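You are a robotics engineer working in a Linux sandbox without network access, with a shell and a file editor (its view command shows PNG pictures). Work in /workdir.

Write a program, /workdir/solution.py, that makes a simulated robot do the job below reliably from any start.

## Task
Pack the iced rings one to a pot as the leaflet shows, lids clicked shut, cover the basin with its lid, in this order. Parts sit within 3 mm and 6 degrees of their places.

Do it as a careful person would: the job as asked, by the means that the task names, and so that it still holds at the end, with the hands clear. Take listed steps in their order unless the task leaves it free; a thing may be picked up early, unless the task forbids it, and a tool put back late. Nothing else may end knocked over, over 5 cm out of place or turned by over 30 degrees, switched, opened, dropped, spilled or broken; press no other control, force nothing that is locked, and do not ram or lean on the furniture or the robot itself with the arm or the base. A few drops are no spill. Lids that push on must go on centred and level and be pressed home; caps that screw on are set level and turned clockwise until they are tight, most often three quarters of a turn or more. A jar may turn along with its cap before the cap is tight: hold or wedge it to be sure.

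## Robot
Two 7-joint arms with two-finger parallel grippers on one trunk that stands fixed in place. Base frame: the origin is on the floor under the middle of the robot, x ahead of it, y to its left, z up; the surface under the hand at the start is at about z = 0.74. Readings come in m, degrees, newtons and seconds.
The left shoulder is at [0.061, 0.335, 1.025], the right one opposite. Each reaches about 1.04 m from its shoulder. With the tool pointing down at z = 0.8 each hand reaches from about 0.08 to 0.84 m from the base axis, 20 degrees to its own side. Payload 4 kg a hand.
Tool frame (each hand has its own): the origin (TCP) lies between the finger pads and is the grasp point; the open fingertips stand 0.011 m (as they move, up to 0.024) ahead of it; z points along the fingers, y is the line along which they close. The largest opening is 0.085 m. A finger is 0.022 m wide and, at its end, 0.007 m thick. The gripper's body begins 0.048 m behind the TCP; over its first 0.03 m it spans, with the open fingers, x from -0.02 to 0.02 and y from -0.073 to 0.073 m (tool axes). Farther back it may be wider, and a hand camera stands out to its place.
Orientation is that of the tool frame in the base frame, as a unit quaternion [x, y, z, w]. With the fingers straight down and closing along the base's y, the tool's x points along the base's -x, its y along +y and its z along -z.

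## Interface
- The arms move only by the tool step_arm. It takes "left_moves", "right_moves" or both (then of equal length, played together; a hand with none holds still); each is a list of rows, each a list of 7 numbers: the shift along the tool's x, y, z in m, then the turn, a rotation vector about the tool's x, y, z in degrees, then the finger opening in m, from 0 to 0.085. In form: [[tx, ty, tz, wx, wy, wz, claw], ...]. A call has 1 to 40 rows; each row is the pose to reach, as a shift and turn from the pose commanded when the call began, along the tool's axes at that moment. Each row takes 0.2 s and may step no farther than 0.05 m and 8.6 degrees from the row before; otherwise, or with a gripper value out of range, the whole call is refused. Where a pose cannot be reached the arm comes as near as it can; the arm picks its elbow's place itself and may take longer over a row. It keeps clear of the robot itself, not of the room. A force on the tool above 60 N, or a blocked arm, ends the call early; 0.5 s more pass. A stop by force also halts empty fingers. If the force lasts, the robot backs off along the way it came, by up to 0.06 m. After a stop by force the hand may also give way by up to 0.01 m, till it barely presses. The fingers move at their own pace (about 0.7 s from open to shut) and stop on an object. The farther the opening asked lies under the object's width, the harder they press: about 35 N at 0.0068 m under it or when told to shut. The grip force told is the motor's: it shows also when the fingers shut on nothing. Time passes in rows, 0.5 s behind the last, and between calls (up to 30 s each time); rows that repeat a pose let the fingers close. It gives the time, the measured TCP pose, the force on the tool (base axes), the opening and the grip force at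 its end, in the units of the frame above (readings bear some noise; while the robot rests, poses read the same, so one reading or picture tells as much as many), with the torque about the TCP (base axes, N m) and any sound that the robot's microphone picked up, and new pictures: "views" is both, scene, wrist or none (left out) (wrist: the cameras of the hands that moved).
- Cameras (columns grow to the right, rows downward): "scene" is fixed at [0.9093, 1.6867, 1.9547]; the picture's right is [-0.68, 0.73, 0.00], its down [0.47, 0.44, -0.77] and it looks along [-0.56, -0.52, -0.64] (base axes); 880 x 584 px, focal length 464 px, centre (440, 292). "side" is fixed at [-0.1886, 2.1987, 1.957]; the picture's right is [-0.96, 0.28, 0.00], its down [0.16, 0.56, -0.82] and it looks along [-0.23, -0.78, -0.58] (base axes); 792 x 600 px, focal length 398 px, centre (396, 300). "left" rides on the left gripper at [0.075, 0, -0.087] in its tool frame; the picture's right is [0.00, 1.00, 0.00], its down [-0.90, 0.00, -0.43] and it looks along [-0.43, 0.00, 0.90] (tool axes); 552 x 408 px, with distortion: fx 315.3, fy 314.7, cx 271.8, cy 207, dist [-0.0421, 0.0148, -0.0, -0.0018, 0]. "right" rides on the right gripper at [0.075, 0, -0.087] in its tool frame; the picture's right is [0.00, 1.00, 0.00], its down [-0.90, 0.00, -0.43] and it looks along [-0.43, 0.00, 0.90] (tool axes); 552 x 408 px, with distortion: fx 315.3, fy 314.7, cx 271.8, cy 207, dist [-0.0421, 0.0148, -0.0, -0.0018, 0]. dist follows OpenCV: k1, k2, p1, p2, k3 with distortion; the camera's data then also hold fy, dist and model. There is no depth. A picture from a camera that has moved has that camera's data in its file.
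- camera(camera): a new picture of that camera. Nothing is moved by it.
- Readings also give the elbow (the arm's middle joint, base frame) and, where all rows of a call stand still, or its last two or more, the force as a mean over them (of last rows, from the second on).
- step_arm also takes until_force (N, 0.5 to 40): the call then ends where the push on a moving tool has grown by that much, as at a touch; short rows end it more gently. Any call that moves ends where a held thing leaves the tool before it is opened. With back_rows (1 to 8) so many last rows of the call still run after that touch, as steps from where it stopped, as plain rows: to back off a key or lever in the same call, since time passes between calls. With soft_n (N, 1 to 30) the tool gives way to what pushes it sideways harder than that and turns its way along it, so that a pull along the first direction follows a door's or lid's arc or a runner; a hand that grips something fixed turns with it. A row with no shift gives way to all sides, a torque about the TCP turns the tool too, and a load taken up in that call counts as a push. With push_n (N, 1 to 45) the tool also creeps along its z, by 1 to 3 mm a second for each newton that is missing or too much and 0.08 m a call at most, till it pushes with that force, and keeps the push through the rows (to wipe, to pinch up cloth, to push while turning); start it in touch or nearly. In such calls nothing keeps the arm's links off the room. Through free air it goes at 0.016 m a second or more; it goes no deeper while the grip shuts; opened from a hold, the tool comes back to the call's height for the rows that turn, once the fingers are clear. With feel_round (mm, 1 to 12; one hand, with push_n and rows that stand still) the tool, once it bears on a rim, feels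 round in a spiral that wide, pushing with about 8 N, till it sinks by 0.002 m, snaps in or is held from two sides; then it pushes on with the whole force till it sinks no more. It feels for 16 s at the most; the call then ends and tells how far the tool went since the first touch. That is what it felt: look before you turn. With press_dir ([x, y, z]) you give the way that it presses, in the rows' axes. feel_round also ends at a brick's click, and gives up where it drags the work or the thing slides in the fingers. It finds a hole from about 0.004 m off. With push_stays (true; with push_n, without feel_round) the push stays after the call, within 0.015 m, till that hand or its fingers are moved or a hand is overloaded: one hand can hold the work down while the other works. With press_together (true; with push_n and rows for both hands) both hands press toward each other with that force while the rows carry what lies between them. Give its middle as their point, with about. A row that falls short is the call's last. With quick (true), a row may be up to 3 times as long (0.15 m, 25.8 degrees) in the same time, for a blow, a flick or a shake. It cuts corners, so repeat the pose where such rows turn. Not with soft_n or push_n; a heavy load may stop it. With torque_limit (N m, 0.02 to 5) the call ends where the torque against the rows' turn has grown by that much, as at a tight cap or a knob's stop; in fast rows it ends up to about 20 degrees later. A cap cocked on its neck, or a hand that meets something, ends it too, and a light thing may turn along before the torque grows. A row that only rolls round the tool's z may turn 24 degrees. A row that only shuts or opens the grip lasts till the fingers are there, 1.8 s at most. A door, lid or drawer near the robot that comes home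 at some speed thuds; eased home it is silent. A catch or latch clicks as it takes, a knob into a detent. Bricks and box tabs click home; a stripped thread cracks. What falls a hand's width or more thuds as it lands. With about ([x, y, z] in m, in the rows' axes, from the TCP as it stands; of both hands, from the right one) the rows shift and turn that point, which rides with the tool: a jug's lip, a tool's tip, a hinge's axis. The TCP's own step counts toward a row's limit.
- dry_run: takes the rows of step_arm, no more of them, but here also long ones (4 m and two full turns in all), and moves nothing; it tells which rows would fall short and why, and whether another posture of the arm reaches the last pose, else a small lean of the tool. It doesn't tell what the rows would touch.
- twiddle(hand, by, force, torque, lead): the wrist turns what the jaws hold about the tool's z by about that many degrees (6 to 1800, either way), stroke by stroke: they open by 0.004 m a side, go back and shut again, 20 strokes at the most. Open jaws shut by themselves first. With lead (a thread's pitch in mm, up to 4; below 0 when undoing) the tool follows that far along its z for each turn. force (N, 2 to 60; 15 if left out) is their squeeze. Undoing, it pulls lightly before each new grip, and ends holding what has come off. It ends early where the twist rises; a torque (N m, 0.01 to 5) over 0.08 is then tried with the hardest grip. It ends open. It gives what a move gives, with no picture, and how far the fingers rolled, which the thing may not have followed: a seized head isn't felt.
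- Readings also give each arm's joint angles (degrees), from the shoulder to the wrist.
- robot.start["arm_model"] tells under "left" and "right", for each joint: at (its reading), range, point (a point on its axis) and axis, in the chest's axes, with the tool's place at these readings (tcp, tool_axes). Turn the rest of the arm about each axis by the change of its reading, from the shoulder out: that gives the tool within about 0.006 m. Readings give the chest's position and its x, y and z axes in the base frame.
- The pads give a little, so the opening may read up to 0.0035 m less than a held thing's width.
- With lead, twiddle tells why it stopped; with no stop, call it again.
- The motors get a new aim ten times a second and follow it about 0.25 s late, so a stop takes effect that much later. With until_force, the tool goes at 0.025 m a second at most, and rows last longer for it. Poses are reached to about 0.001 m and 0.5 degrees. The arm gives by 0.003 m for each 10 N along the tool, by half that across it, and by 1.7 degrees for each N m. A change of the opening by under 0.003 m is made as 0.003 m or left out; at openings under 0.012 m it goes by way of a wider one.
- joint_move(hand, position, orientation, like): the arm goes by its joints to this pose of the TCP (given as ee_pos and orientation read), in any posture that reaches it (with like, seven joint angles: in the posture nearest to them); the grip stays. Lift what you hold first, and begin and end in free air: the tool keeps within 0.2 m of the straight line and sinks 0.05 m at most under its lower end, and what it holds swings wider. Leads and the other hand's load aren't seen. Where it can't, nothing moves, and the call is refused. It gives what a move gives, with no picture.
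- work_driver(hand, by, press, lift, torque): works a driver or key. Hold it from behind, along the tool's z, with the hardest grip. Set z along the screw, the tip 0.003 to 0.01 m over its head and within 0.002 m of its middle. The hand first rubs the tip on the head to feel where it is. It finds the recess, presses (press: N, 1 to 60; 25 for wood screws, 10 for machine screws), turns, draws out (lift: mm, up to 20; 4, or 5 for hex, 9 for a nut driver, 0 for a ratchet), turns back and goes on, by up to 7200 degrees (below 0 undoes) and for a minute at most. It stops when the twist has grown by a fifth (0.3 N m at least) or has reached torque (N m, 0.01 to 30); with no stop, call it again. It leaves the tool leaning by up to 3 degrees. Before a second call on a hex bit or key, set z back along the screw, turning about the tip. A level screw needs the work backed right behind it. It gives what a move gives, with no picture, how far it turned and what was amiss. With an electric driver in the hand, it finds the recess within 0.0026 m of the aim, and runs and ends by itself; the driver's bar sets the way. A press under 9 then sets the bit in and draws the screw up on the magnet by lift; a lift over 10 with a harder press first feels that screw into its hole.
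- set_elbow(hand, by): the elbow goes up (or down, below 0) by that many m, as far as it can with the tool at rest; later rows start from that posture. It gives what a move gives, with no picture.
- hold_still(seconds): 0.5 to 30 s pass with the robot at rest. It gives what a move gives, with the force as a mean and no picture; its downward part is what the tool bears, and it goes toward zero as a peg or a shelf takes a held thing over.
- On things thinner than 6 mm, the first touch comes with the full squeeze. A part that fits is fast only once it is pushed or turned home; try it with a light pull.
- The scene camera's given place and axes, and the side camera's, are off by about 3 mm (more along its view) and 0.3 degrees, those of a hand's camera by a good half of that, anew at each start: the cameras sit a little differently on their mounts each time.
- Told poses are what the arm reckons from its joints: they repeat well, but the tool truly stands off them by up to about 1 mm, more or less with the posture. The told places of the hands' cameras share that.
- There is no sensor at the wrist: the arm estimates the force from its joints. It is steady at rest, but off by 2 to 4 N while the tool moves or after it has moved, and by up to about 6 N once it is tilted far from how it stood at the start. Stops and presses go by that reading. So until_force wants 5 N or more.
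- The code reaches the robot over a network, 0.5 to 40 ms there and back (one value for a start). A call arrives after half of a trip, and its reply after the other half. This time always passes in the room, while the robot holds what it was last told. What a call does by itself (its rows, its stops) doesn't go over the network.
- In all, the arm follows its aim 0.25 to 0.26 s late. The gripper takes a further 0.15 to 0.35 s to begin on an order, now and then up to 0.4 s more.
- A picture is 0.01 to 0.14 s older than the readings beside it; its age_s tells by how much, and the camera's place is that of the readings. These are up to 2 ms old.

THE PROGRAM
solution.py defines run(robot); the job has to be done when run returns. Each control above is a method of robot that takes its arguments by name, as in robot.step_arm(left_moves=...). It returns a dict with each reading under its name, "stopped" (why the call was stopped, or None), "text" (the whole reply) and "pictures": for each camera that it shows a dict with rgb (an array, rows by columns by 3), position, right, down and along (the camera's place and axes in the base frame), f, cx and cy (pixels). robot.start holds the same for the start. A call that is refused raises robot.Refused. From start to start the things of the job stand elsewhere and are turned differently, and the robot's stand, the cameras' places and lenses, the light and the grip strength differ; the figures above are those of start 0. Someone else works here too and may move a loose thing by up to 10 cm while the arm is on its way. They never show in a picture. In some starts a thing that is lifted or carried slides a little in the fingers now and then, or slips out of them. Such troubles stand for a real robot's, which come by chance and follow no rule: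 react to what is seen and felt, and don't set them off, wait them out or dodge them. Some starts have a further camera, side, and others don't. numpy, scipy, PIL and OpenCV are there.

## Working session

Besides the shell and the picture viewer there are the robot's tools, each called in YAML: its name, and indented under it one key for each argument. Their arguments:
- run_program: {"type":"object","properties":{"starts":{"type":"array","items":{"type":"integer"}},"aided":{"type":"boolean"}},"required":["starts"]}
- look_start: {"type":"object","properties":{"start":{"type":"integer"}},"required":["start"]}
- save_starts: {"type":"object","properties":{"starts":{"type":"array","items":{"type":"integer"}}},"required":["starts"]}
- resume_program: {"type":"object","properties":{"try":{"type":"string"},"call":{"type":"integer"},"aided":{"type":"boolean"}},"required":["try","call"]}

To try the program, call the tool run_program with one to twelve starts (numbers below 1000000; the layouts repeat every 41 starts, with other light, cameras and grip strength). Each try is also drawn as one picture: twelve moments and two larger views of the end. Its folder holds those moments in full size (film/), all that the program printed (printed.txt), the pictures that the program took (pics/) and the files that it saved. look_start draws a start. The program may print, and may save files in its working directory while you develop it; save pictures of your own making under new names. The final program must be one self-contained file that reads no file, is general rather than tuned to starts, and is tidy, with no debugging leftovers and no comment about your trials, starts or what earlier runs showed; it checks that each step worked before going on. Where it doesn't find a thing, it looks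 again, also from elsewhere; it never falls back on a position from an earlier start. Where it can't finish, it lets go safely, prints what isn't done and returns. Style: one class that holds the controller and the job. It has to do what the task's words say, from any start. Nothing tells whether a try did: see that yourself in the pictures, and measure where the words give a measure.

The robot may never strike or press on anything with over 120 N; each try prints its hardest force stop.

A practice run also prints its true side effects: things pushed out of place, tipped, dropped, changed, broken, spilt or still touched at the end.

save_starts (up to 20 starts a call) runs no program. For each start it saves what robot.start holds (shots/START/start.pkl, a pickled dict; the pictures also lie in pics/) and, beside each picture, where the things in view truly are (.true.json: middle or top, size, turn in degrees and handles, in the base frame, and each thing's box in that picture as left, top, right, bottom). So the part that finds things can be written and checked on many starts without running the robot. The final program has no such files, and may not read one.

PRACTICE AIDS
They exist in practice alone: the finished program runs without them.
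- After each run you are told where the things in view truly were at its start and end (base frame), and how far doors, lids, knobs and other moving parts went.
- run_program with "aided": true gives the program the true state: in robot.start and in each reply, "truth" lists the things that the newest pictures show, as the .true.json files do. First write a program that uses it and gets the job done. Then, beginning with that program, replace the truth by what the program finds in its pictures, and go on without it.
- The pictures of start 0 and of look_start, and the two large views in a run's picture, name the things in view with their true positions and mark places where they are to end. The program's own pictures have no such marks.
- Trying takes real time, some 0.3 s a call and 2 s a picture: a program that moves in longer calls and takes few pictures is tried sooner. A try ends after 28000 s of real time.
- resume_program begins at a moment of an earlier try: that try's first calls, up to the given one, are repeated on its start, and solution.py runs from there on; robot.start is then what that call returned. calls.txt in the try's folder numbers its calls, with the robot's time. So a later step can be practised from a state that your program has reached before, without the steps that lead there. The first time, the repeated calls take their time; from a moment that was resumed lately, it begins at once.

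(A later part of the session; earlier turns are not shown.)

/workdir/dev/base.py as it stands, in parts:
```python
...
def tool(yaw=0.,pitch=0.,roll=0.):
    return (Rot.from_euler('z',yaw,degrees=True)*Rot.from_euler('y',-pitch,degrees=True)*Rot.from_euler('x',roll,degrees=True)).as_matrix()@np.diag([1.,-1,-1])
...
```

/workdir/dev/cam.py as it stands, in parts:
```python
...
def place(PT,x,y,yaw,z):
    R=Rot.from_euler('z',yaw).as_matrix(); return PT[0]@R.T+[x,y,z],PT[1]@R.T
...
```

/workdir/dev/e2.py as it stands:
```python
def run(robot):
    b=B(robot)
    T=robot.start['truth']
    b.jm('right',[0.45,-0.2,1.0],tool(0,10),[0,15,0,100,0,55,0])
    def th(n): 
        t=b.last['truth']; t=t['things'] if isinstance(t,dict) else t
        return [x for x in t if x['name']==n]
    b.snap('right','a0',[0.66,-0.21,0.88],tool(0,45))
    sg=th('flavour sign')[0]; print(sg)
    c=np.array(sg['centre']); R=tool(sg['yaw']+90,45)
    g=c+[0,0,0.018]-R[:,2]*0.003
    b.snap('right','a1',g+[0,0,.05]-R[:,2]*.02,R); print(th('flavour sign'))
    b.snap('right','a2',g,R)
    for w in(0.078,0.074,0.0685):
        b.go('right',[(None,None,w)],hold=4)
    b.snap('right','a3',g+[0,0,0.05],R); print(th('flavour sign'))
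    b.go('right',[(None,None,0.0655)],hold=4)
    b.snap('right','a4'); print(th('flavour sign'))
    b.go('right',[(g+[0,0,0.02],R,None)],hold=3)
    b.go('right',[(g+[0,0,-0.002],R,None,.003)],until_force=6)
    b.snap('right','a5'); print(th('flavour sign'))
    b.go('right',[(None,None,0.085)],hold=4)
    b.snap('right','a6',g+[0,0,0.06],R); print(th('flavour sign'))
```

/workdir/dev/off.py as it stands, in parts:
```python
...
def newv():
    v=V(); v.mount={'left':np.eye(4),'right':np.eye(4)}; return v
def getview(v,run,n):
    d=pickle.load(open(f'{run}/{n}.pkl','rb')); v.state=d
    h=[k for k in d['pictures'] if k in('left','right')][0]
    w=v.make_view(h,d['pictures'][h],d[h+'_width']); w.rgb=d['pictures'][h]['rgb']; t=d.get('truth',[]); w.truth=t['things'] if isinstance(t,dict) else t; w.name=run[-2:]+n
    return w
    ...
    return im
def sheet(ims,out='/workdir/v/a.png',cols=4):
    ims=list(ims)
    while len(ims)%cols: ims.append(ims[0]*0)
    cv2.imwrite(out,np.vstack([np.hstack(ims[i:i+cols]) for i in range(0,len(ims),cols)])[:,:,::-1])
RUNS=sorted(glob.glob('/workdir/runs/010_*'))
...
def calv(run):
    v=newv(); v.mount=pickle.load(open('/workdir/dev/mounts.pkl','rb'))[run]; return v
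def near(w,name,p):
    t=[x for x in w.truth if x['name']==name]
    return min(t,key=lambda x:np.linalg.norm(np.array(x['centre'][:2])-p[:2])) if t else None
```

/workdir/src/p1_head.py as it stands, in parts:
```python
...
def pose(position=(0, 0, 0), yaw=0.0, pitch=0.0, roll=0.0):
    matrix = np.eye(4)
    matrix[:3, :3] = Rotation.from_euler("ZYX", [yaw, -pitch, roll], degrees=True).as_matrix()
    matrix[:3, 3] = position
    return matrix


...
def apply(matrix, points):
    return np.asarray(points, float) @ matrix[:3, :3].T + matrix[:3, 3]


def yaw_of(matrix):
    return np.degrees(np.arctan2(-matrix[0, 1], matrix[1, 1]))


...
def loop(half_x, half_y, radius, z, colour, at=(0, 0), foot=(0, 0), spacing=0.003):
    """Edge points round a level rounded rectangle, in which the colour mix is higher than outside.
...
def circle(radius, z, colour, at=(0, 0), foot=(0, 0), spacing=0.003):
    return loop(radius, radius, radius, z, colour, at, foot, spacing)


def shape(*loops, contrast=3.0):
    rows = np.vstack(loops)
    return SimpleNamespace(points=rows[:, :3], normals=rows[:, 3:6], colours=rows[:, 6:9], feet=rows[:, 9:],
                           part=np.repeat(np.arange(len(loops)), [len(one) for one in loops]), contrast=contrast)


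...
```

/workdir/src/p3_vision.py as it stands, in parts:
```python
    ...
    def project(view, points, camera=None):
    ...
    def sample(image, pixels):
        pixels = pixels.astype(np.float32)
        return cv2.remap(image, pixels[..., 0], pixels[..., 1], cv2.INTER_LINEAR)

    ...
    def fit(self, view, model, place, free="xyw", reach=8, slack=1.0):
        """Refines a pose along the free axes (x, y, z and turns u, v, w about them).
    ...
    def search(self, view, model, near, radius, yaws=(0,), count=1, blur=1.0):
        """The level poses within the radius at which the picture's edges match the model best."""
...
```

```bash
cd /workdir && grep -l "flavour" runs/00*/solution.py dev/*.py; cat dev/e4.py | head -60; for r in 008; do cut -c1-250 runs/${r}_start0/printed.txt | head -50; done
```

```text
runs/006_start0/solution.py
dev/e2.py
dev/survey.py
def run(robot):
    b=B(robot); Z=np.array([0,0,1.])
    R=tool(25,30); q=np.array([.618,.004,.783])
    b.go('right',[(tcp(q,R,0)+.02*Z,R,0.0)],hold=4)
    b.go('right',[(tcp(q,R,0)+.004*Z,R,0.0)],hold=2,views='wrist'); b.save('d0')
    for k in range(14):
        b.go('right',[(b.meas('right')[0]-.002*Z,R,None,.001)],hold=2,views='wrist'); print(th(b,'pot lid',q))
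        if b.last['right_contact_force'][2]>35: break
    print(b.last['text'])
    b.go('right',[(b.meas('right')[0]+.04*Z,R,None)],hold=2,views='wrist'); print(th(b,'pot lid',q),th(b,'biscuit pot',q),th(b,'iced ring',q)); b.save('d1')
r t 90.3 p [0.6166 0.0028 0.8289] err [ 0.6 -0.3  0.1] ang 0.32 F [-1.8, 1.3, -0.8] w 0.0 28.3 q [ 28  43  -8  95  37  15 -41]  
r t 91.4 p [0.6158 0.0032 0.8127] err [-0.2  0.1 -0.1] ang 0.5 F [-1.3, 1.0, -1.5] w 0.0 28.4 q [ 29  45  -5  96  38  11 -42]  
r t 92.9 p [0.6163 0.0039 0.8103] err [ 0.5  0.7 -0.4] ang 0.36 F [-1.9, 1.2, -1.1] w 0.0 28.3 q [ 30  45  -4  96  38  11 -43]  
{'name': 'pot lid', 'centre': [0.618, 0.004, 0.775], 'size': [0.059, 0.059, 0.016], 'yaw': -63.0, 'tilt': 0, 'foot_top_z': [0.767, 0.783]}
r t 94.4 p [0.6161 0.0035 0.809 ] err [-0.2 -0.4  0.7] ang 0.37 F [-2.0, 2.3, 0.4] w 0.0 24.5 q [ 30  45  -5  96  38  12 -42]  
{'name': 'pot lid', 'centre': [0.618, 0.004, 0.775], 'size': [0.059, 0.059, 0.016], 'yaw': -63.0, 'tilt': 0, 'foot_top_z': [0.767, 0.783]}
r t 95.9 p [0.6161 0.0033 0.8088] err [ 0.  -0.2  1.8] ang 0.47 F [-2.0, 1.6, 2.5] w 0.0 25.4 q [ 29  45  -5  96  38  11 -42]  
{'name': 'pot lid', 'centre': [0.618, 0.004, 0.775], 'size': [0.059, 0.059, 0.016], 'yaw': -63.0, 'tilt': 0, 'foot_top_z': [0.767, 0.783]}
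r t 97.4 p [0.6164 0.0036 0.8086] err [0.3 0.3 1.8] ang 0.37 F [-2.8, 0.9, 5.6] w 0.0 24.6 q [ 30  45  -4  96  38  11 -43]  
{'name': 'pot lid', 'centre': [0.619, 0.004, 0.775], 'size': [0.059, 0.059, 0.016], 'yaw': -63.0, 'tilt': 0, 'foot_top_z': [0.767, 0.783]}
r t 98.9 p [0.6166 0.0033 0.8085] err [ 0.2 -0.3  1.9] ang 0.4 F [-2.7, 1.1, 7.6] w 0.0 24.7 q [ 30  45  -4  96  38  11 -43]  
{'name': 'pot lid', 'centre': [0.619, 0.004, 0.775], 'size': [0.059, 0.059, 0.016], 'yaw': -63.0, 'tilt': 0, 'foot_top_z': [0.766, 0.783]}
r t 100.5 p [0.6167 0.0035 0.8084] err [0.1 0.2 1.9] ang 0.27 F [-3.5, 0.6, 10.2] w 0.0 24.7 q [ 30  45  -5  96  38  11 -42]  
{'name': 'pot lid', 'centre': [0.619, 0.004, 0.775], 'size': [0.059, 0.059, 0.016], 'yaw': -63.0, 'tilt': 1, 'foot_top_z': [0.766, 0.783]}
r t 102.0 p [0.6168 0.0036 0.8083] err [0.1 0.1 1.9] ang 0.37 F [-4.0, 0.4, 11.4] w 0.0 24.8 q [ 30  45  -4  96  38  11 -42]  
{'name': 'pot lid', 'centre': [0.619, 0.004, 0.774], 'size': [0.059, 0.059, 0.016], 'yaw': -63.0, 'tilt': 1, 'foot_top_z': [0.766, 0.783]}
r t 103.5 p [0.6169 0.004  0.8082] err [0.1 0.4 1.9] ang 0.37 F [-5.3, -0.7, 14.9] w 0.0 25.4 q [ 30  46  -4  96  38  12 -43]  
{'name': 'pot lid', 'centre': [0.619, 0.004, 0.774], 'size': [0.059, 0.059, 0.016], 'yaw': -63.0, 'tilt': 1, 'foot_top_z': [0.766, 0.783]}
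r t 105.0 p [0.6172 0.0041 0.8077] err [0.3 0.1 1.5] ang 0.3 F [-5.9, -1.4, 17.0] w 0.0 25.0 q [ 30  46  -5  96  38  12 -42]  
{'name': 'pot lid', 'centre': [0.619, 0.004, 0.774], 'size': [0.059, 0.059, 0.016], 'yaw': -63.0, 'tilt': 2, 'foot_top_z': [0.765, 0.783]}
r t 106.5 p [0.6172 0.0037 0.8071] err [ 0.  -0.4  1.4] ang 0.36 F [-7.5, -2.4, 19.1] w 0.0 24.4 q [ 29  46  -5  96  38  11 -42]  ['heard: snap']
{'name': 'pot lid', 'centre': [0.619, 0.004, 0.773], 'size': [0.059, 0.059, 0.016], 'yaw': -63.0, 'tilt': 1, 'foot_top_z': [0.765, 0.782]}
r t 108.0 p [0.6173 0.0041 0.807 ] err [0.1 0.4 1.9] ang 0.33 F [-6.6, -2.5, 21.4] w 0.0 24.7 q [ 30  46  -4  96  38  10 -43]  
{'name': 'pot lid', 'centre': [0.619, 0.004, 0.773], 'size': [0.059, 0.059, 0.016], 'yaw': -63.0, 'tilt': 1, 'foot_top_z': [0.765, 0.782]}
r t 109.5 p [0.6176 0.0041 0.807 ] err [0.3 0.  2. ] ang 0.12 F [-8.4, -2.9, 24.1] w 0.0 25.6 q [ 30  46  -5  96  38  11 -42]  
{'name': 'pot lid', 'centre': [0.619, 0.004, 0.773], 'size': [0.059, 0.059, 0.016], 'yaw': -63.0, 'tilt': 1, 'foot_top_z': [0.765, 0.782]}
r t 111.1 p [0.6176 0.0042 0.8069] err [0.  0.1 1.9] ang 0.15 F [-9.0, -4.0, 26.9] w 0.0 24.3 q [ 30  46  -4  96  38  11 -42]  
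{'name': 'pot lid', 'centre': [0.619, 0.004, 0.773], 'size': [0.059, 0.059, 0.016], 'yaw': -64.0, 'tilt': 1, 'foot_top_z': [0.765, 0.782]}
r t 112.6 p [0.6178 0.0047 0.807 ] err [0.2 0.5 2.1] ang 0.31 F [-10.1, -4.6, 29.7] w 0.0 24.7 q [ 30  46  -4  96  38  11 -42]  
{'name': 'pot lid', 'centre': [0.619, 0.005, 0.773], 'size': [0.059, 0.059, 0.016], 'yaw': -64.0, 'tilt': 1, 'foot_top_z': [0.765, 0.782]}
time_s: 112.6
left_ee_pos: [0.5026, 0.4501, 0.9498]
left_orientation: [0.985, -0.005, 0.174, 0.001]
left_contact_force: [-3.6, 0.1, -0.4]
left_mean force: [-3.65, 0.1, -0.44]
left_wrist_torque: [0.05, -0.41, -0.02]
left_width: 0.0851
left_finger_force: 0.1
left_joint angles: [-7.2, 15.0, 15.8, 112.9, -20.0, 35.6, 37.0]
left_elbow: [0.1689, 0.3488, 1.4311]
right_ee_pos: [0.6178, 0.0047, 0.807]
right_orientation: [0.942, 0.209, 0.255, -0.057]
right_contact_force: [-10.1, -4.6, 29.7]
right_mean force: [-10.09, -4.65, 29.72]
right_wrist_torque: [-0.21, -0.39, -0.11]
right_width: 0.0
right_finger_force: 24.7
right_joint angles: [30.1, 45.7, -4.1, 95.8, 37.6, 10.6, -42.5]
right_elbow: [0.3231, -0.184, 1.3189]
right joints allow a turn about the tool's z of: [230.0, -250.0]
```

```bash
cd /workdir && cat > dev/t6.py <<'E'
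exec(open('/workdir/dev/off.py').read())
RING=shape(circle(.018,0,(1,.3,-.7),spacing=.002),contrast=4)
disc=np.vstack([circle(r,.004,(0,0,0),spacing=.001)[:,:3] for r in np.arange(.007,.0161,.001)])
for run in RUNS:
  v=calv(run)
  for n in('l_basin0',):
    w=getview(v,run,n); cs=[]
    for t in w.truth:
        if t['name']=='iced ring':
            T=v.fit(w,RING,pose(t['centre']),'xy',slack=2).place
            px=v.sample(w.rgb.astype(np.float32),v.project(w,apply(T,disc))[None])[0]
            top=px.max(1); lim=max(245,np.percentile(top,15)); px=px[top<=lim]
            L=np.log(px+1); cs.append([np.median(L[:,0]-L[:,1]),np.median(L[:,2]-L[:,1]),len(px)])
    cs=np.array(cs); o=np.argsort(cs[:,0]+cs[:,1])
    print(run[-2:],'R+B',(cs[o,0]+cs[o,1]).round(2),'R/G',cs[o,0].round(2),'B/G',cs[o,1].round(2),cs[o,2].min())
E
python3 dev/t6.py
```

```text
11 R+B [-0.3  -0.3   0.    0.01  0.27  0.27] R/G [-0.17 -0.16 -0.03 -0.03  0.19  0.19] B/G [-0.14 -0.14  0.04  0.04  0.07  0.08] 700.0
14 R+B [-0.32 -0.31 -0.01 -0.01  0.24  0.25] R/G [-0.14 -0.14 -0.01 -0.01  0.21  0.2 ] B/G [-0.17 -0.17  0.    0.    0.04  0.05] 700.0
16 R+B [-0.29 -0.29  0.02  0.02  0.28  0.29] R/G [-0.12 -0.12  0.01  0.01  0.23  0.23] B/G [-0.17 -0.16  0.01  0.01  0.05  0.06] 700.0
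23 R+B [-0.27 -0.27  0.01  0.01  0.27  0.28] R/G [-0.17 -0.18 -0.06 -0.06  0.16  0.16] B/G [-0.1  -0.09  0.06  0.07  0.11  0.12] 521.0
25 R+B [-0.21 -0.18  0.04  0.05  0.23  0.27] R/G [-0.08 -0.06  0.01  0.03  0.17  0.2 ] B/G [-0.14 -0.12  0.03  0.02  0.07  0.07] 105.0
t3 R+B [-0.25 -0.24 -0.    0.01  0.19  0.21] R/G [-0.13 -0.14 -0.01 -0.02  0.12  0.14] B/G [-0.12 -0.1   0.01  0.03  0.07  0.08] 105.0
32 R+B [-0.27 -0.26  0.02  0.02  0.2   0.25] R/G [-0.12 -0.11  0.01  0.    0.14  0.19] B/G [-0.16 -0.15  0.01  0.02  0.06  0.06] 105.0
33 R+B [-0.31 -0.31 -0.01 -0.01  0.25  0.26] R/G [-0.08 -0.09  0.04  0.05  0.26  0.27] B/G [-0.23 -0.22 -0.05 -0.06 -0.01 -0.01] 700.0
34 R+B [-0.27 -0.27 -0.   -0.    0.25  0.26] R/G [-0.14 -0.13 -0.02 -0.02  0.19  0.19] B/G [-0.14 -0.13  0.02  0.01  0.07  0.07] 293.0
36 R+B [-0.28 -0.28  0.02  0.03  0.29  0.3 ] R/G [-0.16 -0.16 -0.03 -0.03  0.19  0.19] B/G [-0.12 -0.11  0.06  0.06  0.1   0.11] 700.0
t4 R+B [-0.3  -0.29  0.01  0.01  0.27  0.28] R/G [-0.14 -0.13 -0.01 -0.01  0.22  0.21] B/G [-0.16 -0.16  0.02  0.02  0.06  0.06] 700.0
t5 R+B [-0.26 -0.23  0.    0.    0.21  0.26] R/G [-0.16 -0.14 -0.04 -0.04  0.13  0.16] B/G [-0.1  -0.09  0.04  0.05  0.08  0.1 ] 699.0
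```

```bash
cd /workdir && grep -n -A14 flavour dev/e2.py | cut -c1-220; cut -c1-230 runs/006_start0/printed.txt | tail -22; ls runs/006_start0
```

```text
9:    sg=th('flavour sign')[0]; print(sg)
10-    c=np.array(sg['centre']); R=tool(sg['yaw']+90,45)
11-    g=c+[0,0,0.018]-R[:,2]*0.003
12:    b.snap('right','a1',g+[0,0,.05]-R[:,2]*.02,R); print(th('flavour sign'))
13-    b.snap('right','a2',g,R)
14-    for w in(0.078,0.074,0.0685):
15-        b.go('right',[(None,None,w)],hold=4)
16:    b.snap('right','a3',g+[0,0,0.05],R); print(th('flavour sign'))
17-    b.go('right',[(None,None,0.0655)],hold=4)
18:    b.snap('right','a4'); print(th('flavour sign'))
19-    b.go('right',[(g+[0,0,0.02],R,None)],hold=3)
20-    b.go('right',[(g+[0,0,-0.002],R,None,.003)],until_force=6)
21:    b.snap('right','a5'); print(th('flavour sign'))
22-    b.go('right',[(None,None,0.085)],hold=4)
23:    b.snap('right','a6',g+[0,0,0.06],R); print(th('flavour sign'))
r t 8.7 p [ 0.4504 -0.1999  1.0003] err [0.4 0.1 0.3] ang 0.29 F [-1.0, 0.4, -0.7] w 0.0851 0.2 q [ 21  10   1 104   4  56 -23]  
r t 11.0 p [ 0.66   -0.2106  0.8801] err [ 0.  -0.6  0.1] ang 0.37 F [-0.6, 0.8, -1.9] w 0.0851 0.0 q [ 40  38  33 115  20 -13 -43]  
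{'name': 'flavour sign', 'centre': [0.727, -0.211, 0.774], 'size': [0.07, 0.003, 0.06], 'yaw': -88.0, 'tilt': 0, 'foot_top_z': [0.744, 0.804]}
r t 12.3 p [ 0.7106 -0.2121  0.8584] err [-0.1 -0.5  0.1] ang 0.32 F [-1.8, 0.7, -0.7] w 0.0851 0.1 q [ 32  43  27 107  27 -13 -46]  
[{'name': 'flavour sign', 'centre': [0.727, -0.211, 0.774], 'size': [0.07, 0.003, 0.06], 'yaw': -88.0, 'tilt': 0, 'foot_top_z': [0.744, 0.804]}]
r t 13.6 p [ 0.7252 -0.2102  0.7937] err [ 0.3  0.9 -0.4] ang 0.11 F [-0.4, 1.1, 0.2] w 0.0851 0.0 q [ 32  53  28 105  22 -20 -45]  
r t 15.5 p [ 0.7251 -0.2103  0.7937] err [-0.1 -0.1  0. ] ang 0.0 F [-0.3, 1.2, 0.2] w 0.0784 0.1 q [ 32  53  28 105  22 -20 -45]  
r t 17.0 p [ 0.7251 -0.2103  0.7937] err [0. 0. 0.] ang 0.0 F [-0.4, 1.1, 0.2] w 0.0742 0.1 q [ 32  53  28 105  22 -20 -45]  
r t 18.9 p [ 0.7251 -0.2103  0.7937] err [0. 0. 0.] ang 0.0 F [-0.5, 1.2, 0.3] w 0.0701 4.0 q [ 32  53  28 105  22 -20 -45]  
r t 20.2 p [ 0.7243 -0.2115  0.8447] err [-0.6 -0.4  0.6] ang 0.11 F [-0.2, 1.2, -0.8] w 0.0701 3.8 q [ 30  46  25 105  26 -13 -45]  
[{'name': 'flavour sign', 'centre': [0.727, -0.212, 0.825], 'size': [0.07, 0.003, 0.06], 'yaw': -88.0, 'tilt': 0, 'foot_top_z': [0.795, 0.855]}]
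r t 22.1 p [ 0.7244 -0.2114  0.8447] err [0.1 0.1 0. ] ang 0.0 F [-0.3, 1.1, -0.8] w 0.0701 18.9 q [ 30  46  25 105  26 -13 -45]  
r t 23.2 p [ 0.7244 -0.2114  0.8447] err [0. 0. 0.] ang 0.0 F [-0.2, 1.1, -0.9] w 0.0701 18.0 q [ 30  46  25 105  26 -13 -45]  
[{'name': 'flavour sign', 'centre': [0.727, -0.212, 0.825], 'size': [0.07, 0.003, 0.06], 'yaw': -88.0, 'tilt': 0, 'foot_top_z': [0.795, 0.855]}]
r t 24.6 p [ 0.7255 -0.2112  0.8138] err [ 0.6 -0.1 -0.3] ang 0.11 F [-0.7, 1.8, -0.5] w 0.0701 18.3 q [ 31  50  27 105  23 -17 -44]  
r t 26.7 p [ 0.725  -0.2111  0.7938] err [ 0.1 -0.   1.7] ang 0.41 F [-0.9, -0.3, 2.2] w 0.0701 18.7 q [ 33  53  29 105  23 -19 -46]  
r t 27.8 p [ 0.725  -0.2111  0.7938] err [0. 0. 0.] ang 0.0 F [-0.8, -0.3, 2.7] w 0.0701 18.6 q [ 33  53  29 105  23 -19 -46]  
[{'name': 'flavour sign', 'centre': [0.727, -0.211, 0.774], 'size': [0.07, 0.003, 0.06], 'yaw': -89.0, 'tilt': 0, 'foot_top_z': [0.744, 0.804]}]
r t 29.7 p [ 0.7248 -0.211   0.792 ] err [-0.2  0.1 -1.8] ang 0.0 F [-1.3, 0.3, -1.4] w 0.0851 0.1 q [ 33  53  29 105  23 -20 -46]  
r t 31.0 p [ 0.7245 -0.2111  0.8542] err [-0.4 -0.   0.1] ang 0.24 F [-1.4, 0.3, -1.3] w 0.0851 0.0 q [ 30  44  25 104  27 -11 -46]  
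[{'name': 'flavour sign', 'centre': [0.727, -0.211, 0.774], 'size': [0.07, 0.003, 0.06], 'yaw': -89.0, 'tilt': 0, 'foot_top_z': [0.744, 0.804]}]
a0.pkl
a1.pkl
a2.pkl
a3.pkl
a4.pkl
a5.pkl
a6.pkl
calls.txt
film
film.png
pics
printed.txt
solution.py
```

```bash
cd /workdir && cat > dev/t7.py <<'E'
exec(open('/workdir/dev/off.py').read())
ims=[]
for run in RUNS:
  v=calv(run)
  for n in('r_sign0','r_sign1'):
    w=getview(v,run,n); t=near(w,'flavour sign',w.tool[:3,3])
    if not t: continue
    p=v.project(w,np.array([t['centre']])+[0,0,.02])[0].astype(int)
    im=cv2.getRectSubPix(w.rgb,(220,70),tuple(map(float,p))); im=cv2.resize(im,None,fx=2.5,fy=2.5,interpolation=cv2.INTER_CUBIC)
    cv2.putText(im,w.name,(5,25),0,0.7,(255,0,0),2); ims.append(im)
sheet(ims,cols=4)
v=newv(); ims=[]
for n in 'a2 a3 a5'.split():
    w=getview(v,'/workdir/runs/006_start0',n); ims.append(w.rgb)
a=cv2.imread('/workdir/v/a.png'); b=np.hstack(ims)[:,:,::-1]; b=cv2.resize(b,(a.shape[1],int(b.shape[0]*a.shape[1]/b.shape[1])))
cv2.imwrite('/workdir/v/a.png',np.vstack([a,b]))
E
python3 dev/t7.py
```

```text
(no output)
```

View /workdir/v/a.png

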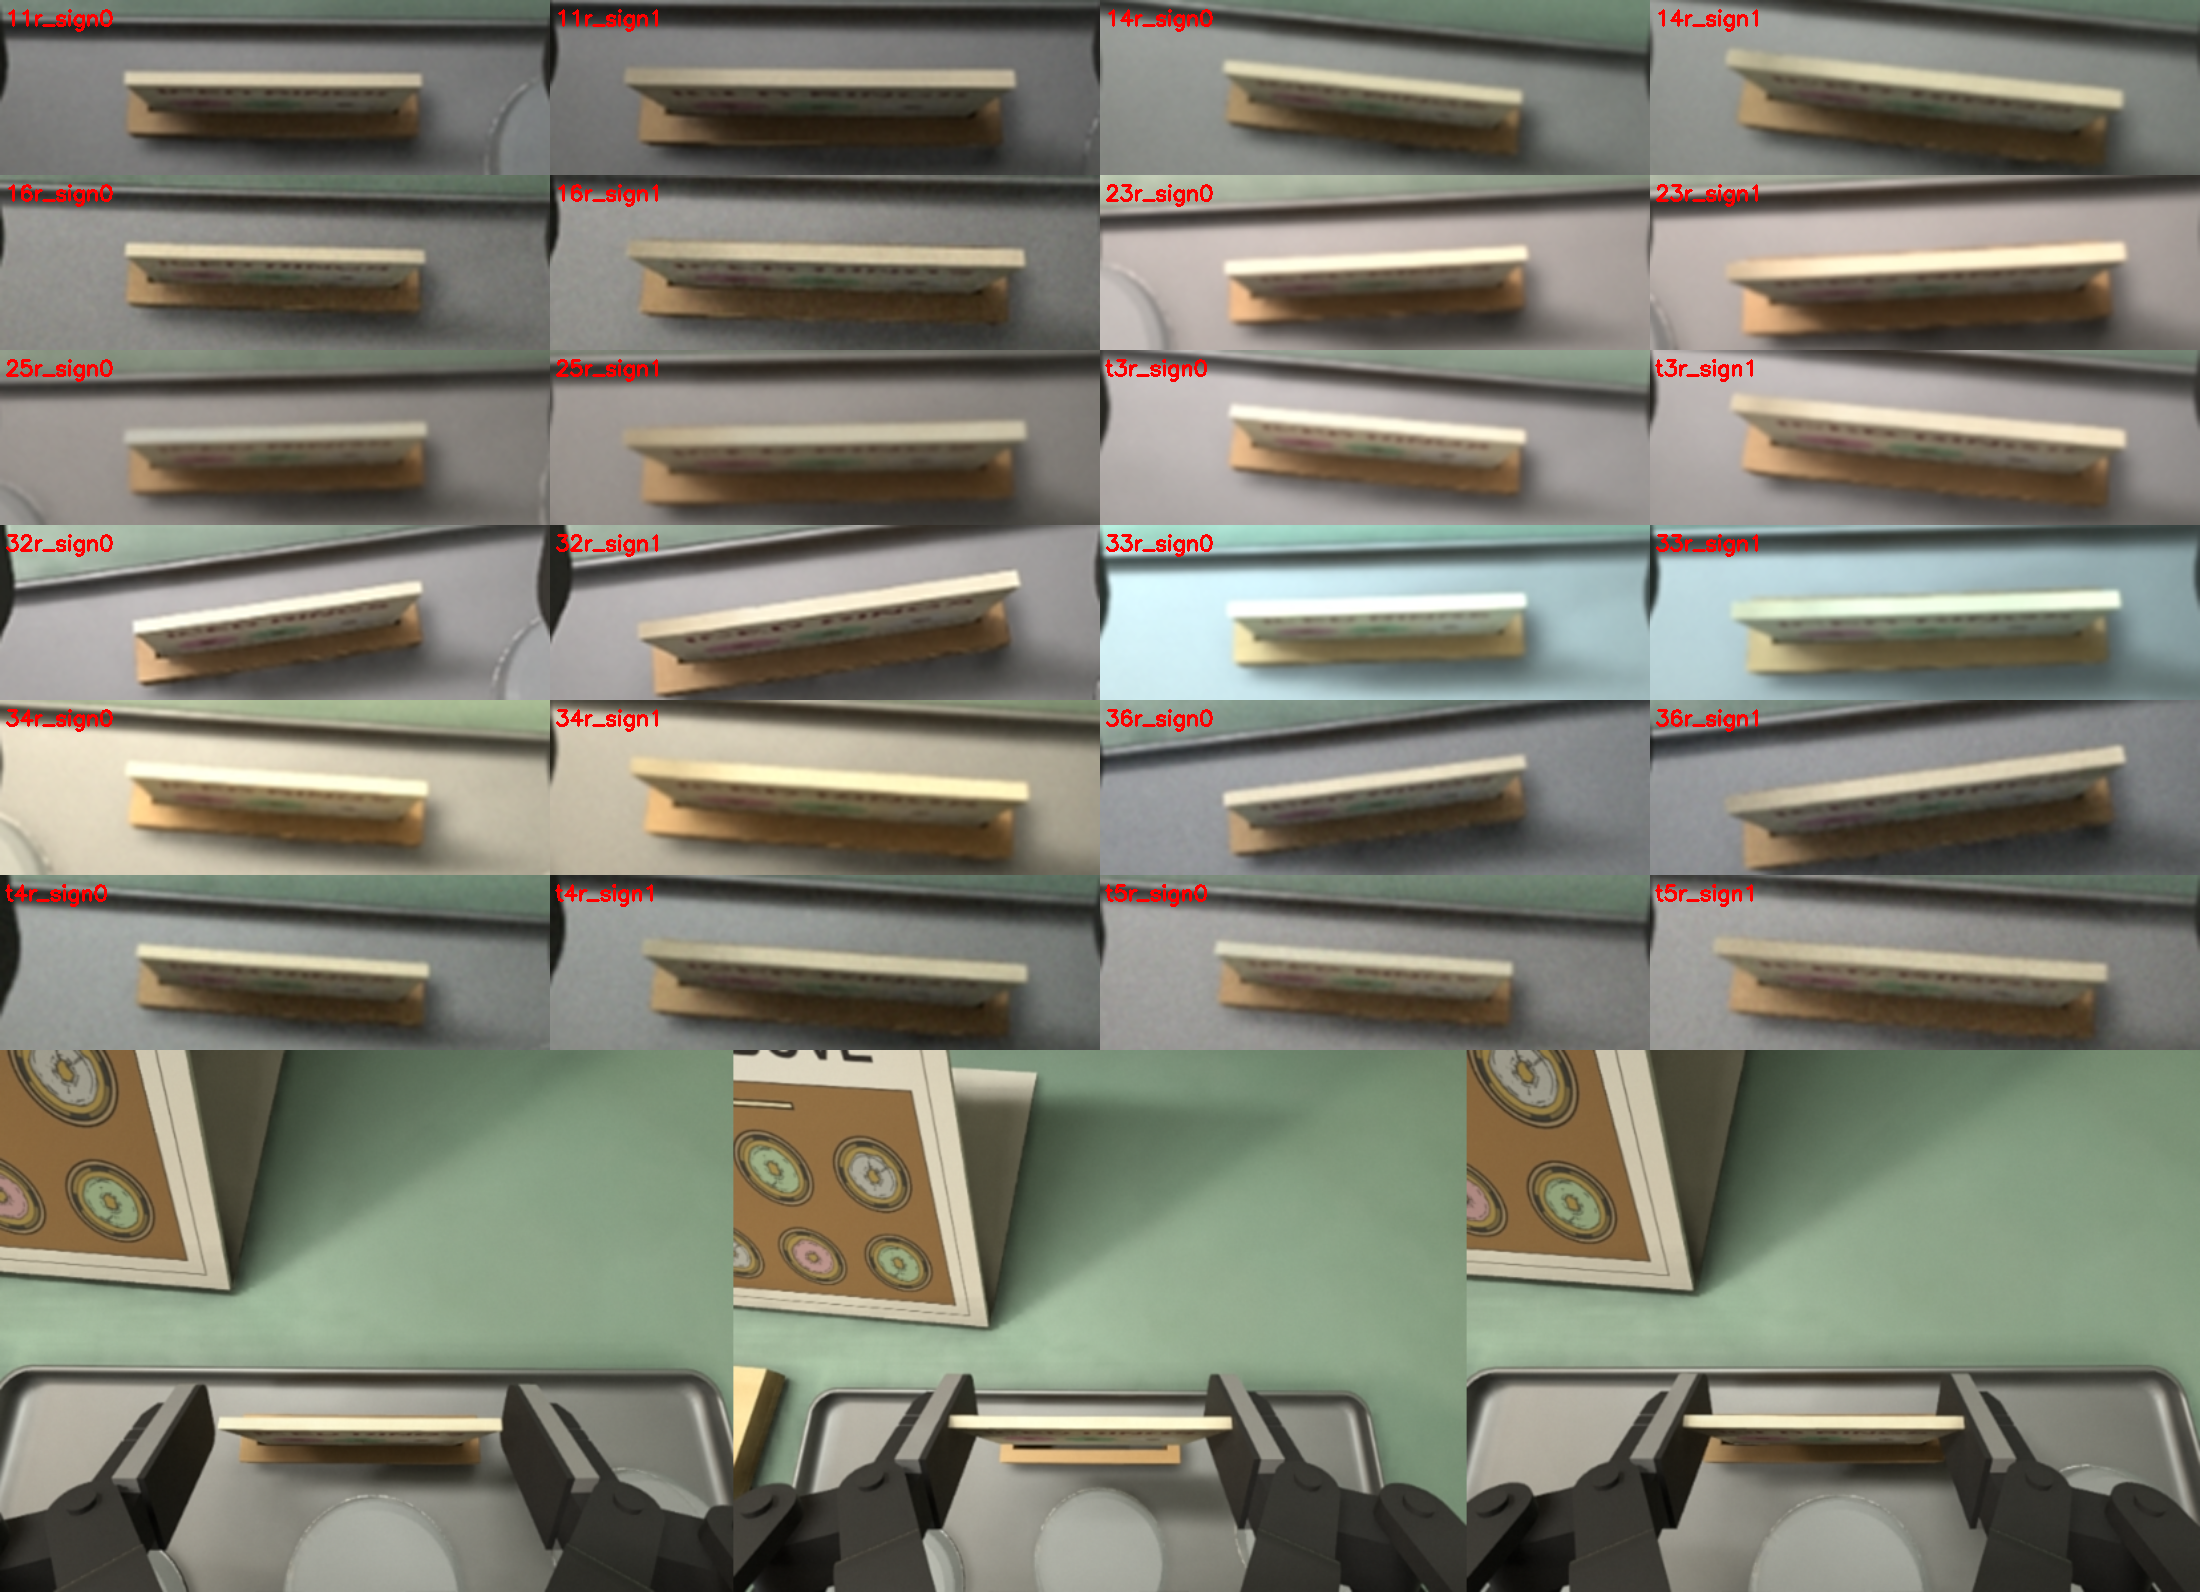

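```bash
cd /workdir && df -h . | tail -1; du -sh runs; ls runs/010_start3/pics | head -20 | tr '\n' ' '; head -8 runs/010_start3/calls.txt | cut -c1-200; cat runs/010_start3/pics/003_right.json 2>/dev/null | head -c 600; python3 - <<'E'
exec(open('/workdir/dev/off.py').read())
TRAY=shape(loop(.190,.139,.0106,0,(.6,-1,0),spacing=.006),contrast=2)
SIGN=shape(loop(.0015,.035,0,0,(.7,.5,-.2),spacing=.001),contrast=3)
for run in RUNS:
    v=calv(run); w=getview(v,run,'r_over'); t0=time.time()
    g=v.search(w,TRAY,pose([.58,-.28,.75]),.25,range(-15,16,3),1,1.5)[0]; T=v.fit(w,TRAY,g,'xyw',14); t1=time.time()
    w=getview(v,run,'r_sign0'); t=near(w,'flavour sign',w.tool[:3,3])
    gs=v.search(w,SIGN,pose([*t['centre'][:2],.804]),.12,range(-15,16,3),3); fs=[v.fit(w,SIGN,g,'xyw',5) for g in gs]
    w2=getview(v,run,'r_tray'); pots=np.mean([x['centre'] for x in w2.truth if x['name']=='biscuit pot'],0)
    w3=getview(v,run,'r_sign1'); f=v.fit(w3,SIGN,fs[0].place,'xyzw',5)
    I=np.linalg.inv(T.place)
    print(run[-2:],round(t1-t0,1),T.place[:2,3].round(3),round(T.support,2),'sign in tray',apply(I,t['centre'])[:2].round(3),'pots',apply(I,pots)[:2].round(3),'sup',[round(x.support,2) for x in fs],((fs[0].place[:2,3]-t['centre'][:2])*1e3).round(1),round(yaw_of(fs[0].place)-t['yaw']-90,1),((f.place[:3,3]-[*t['centre'][:2],.804])*1e3).round(1),round(f.support,2))
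E
```

```text
/dev/vda        252G  2.2G   79G   3% /
471M	runs
000_left.json 000_left.png 000_right.json 000_right.png 000_scene.json 000_scene.png 000_side.json 000_side.png 005_right.json 005_right.png 006_left.json 006_left.png 007_right.json 007_right.png 009_right.json 009_right.png 010_right.json 010_right.png 012_right.json 012_right.png 1 7.8 s joint_move
2 16.4 s joint_move
3 18.1 s step_arm
4 19.6 s step_arm
5 22.0 s step_arm
6 23.9 s step_arm
7 27.1 s step_arm
8 29.6 s step_arm
11 0.3 [ 0.507 -0.261] 0.82 sign in tray [ 0.164 -0.001] pots [-0.102  0.001] sup [np.float64(1.0), np.float64(0.63), np.float64(0.64)] [0.7 0.8] 0.4 [ 0.8  0.9 -0.8] 1.0
14 0.3 [ 0.505 -0.256] 0.85 sign in tray [ 0.164 -0.001] pots [-0.101  0.004] sup [np.float64(1.0), np.float64(0.62), np.float64(0.6)] [0.2 1.1] 0.3 [ 0.5  0.6 -0.1] 1.0
16 0.3 [ 0.611 -0.227] 0.52 sign in tray [ 0.164 -0.001] pots [-0.101 -0.001] sup [np.float64(1.0), np.float64(0.61), np.float64(0.64)] [0.7 0.2] -0.0 [ 0.7  0.2 -0.1] 1.0
23 0.3 [ 0.647 -0.183] 0.68 sign in tray [ 0.167 -0.001] pots [-0.094 -0.001] sup [np.float64(1.0), np.float64(0.61), np.float64(0.63)] [-0.6 -0. ] 0.2 [-0.9  0.1  0. ] 0.99
25 0.3 [ 0.602 -0.294] 0.8 sign in tray [ 0.164 -0.001] pots [-0.1   -0.002] sup [np.float64(1.0), np.float64(0.96), np.float64(0.63)] [-0.3  0.1] 0.4 [-0.5  0.2  0.3] 0.99
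t3 0.3 [ 0.559 -0.27 ] 0.8 sign in tray [ 0.162 -0.002] pots [-0.1    0.001] sup [np.float64(1.0), np.float64(0.63), np.float64(0.58)] [1.8 0.2] 0.1 [1.6 0.2 0.2] 1.0
32 0.3 [ 0.565 -0.286] 0.88 sign in tray [ 0.164 -0.   ] pots [-0.104 -0.   ] sup [np.float64(1.0), np.float64(0.95), np.float64(0.6)] [ 0.  -0.8] -0.1 [ 0.2 -0.9 -0.6] 1.0
33 0.3 [ 0.669 -0.241] 0.73 sign in tray [ 0.164 -0.002] pots [-0.099 -0.004] sup [np.float64(0.8), np.float64(0.32), np.float64(0.52)] [0.3 0.1] 0.8 [ 0.5 -0.2 -0.6] 1.0
34 0.3 [ 0.607 -0.231] 0.65 sign in tray [ 0.167 -0.001] pots [-0.094 -0.   ] sup [np.float64(0.99), np.float64(0.54), np.float64(0.6)] [ 0.6 -0.1] 0.4 [ 0.4 -0.2 -0.3] 0.99
36 0.3 [ 0.659 -0.234] 0.82 sign in tray [ 0.164 -0.001] pots [-0.102 -0.003] sup [np.float64(1.0), np.float64(0.89), np.float64(0.97)] [0.4 0.1] 0.1 [ 0.4 -0.1 -0.5] 1.0
t4 0.3 [ 0.563 -0.4  ] 0.58 sign in tray [ 0.164 -0.001] pots [-0.101 -0.006] sup [np.float64(1.0), np.float64(0.58), np.float64(0.67)] [-1.1 -1.4] 0.1 [-0.9 -1.4 -0.5] 1.0
t5 0.3 [ 0.668 -0.238] 0.8 sign in tray [ 0.162 -0.003] pots [-0.099 -0.001] sup [np.float64(1.0), np.float64(0.59), np.float64(0.65)] [-0.7  3.1] 0.2 [-0.5  3.1 -1. ] 1.0
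```

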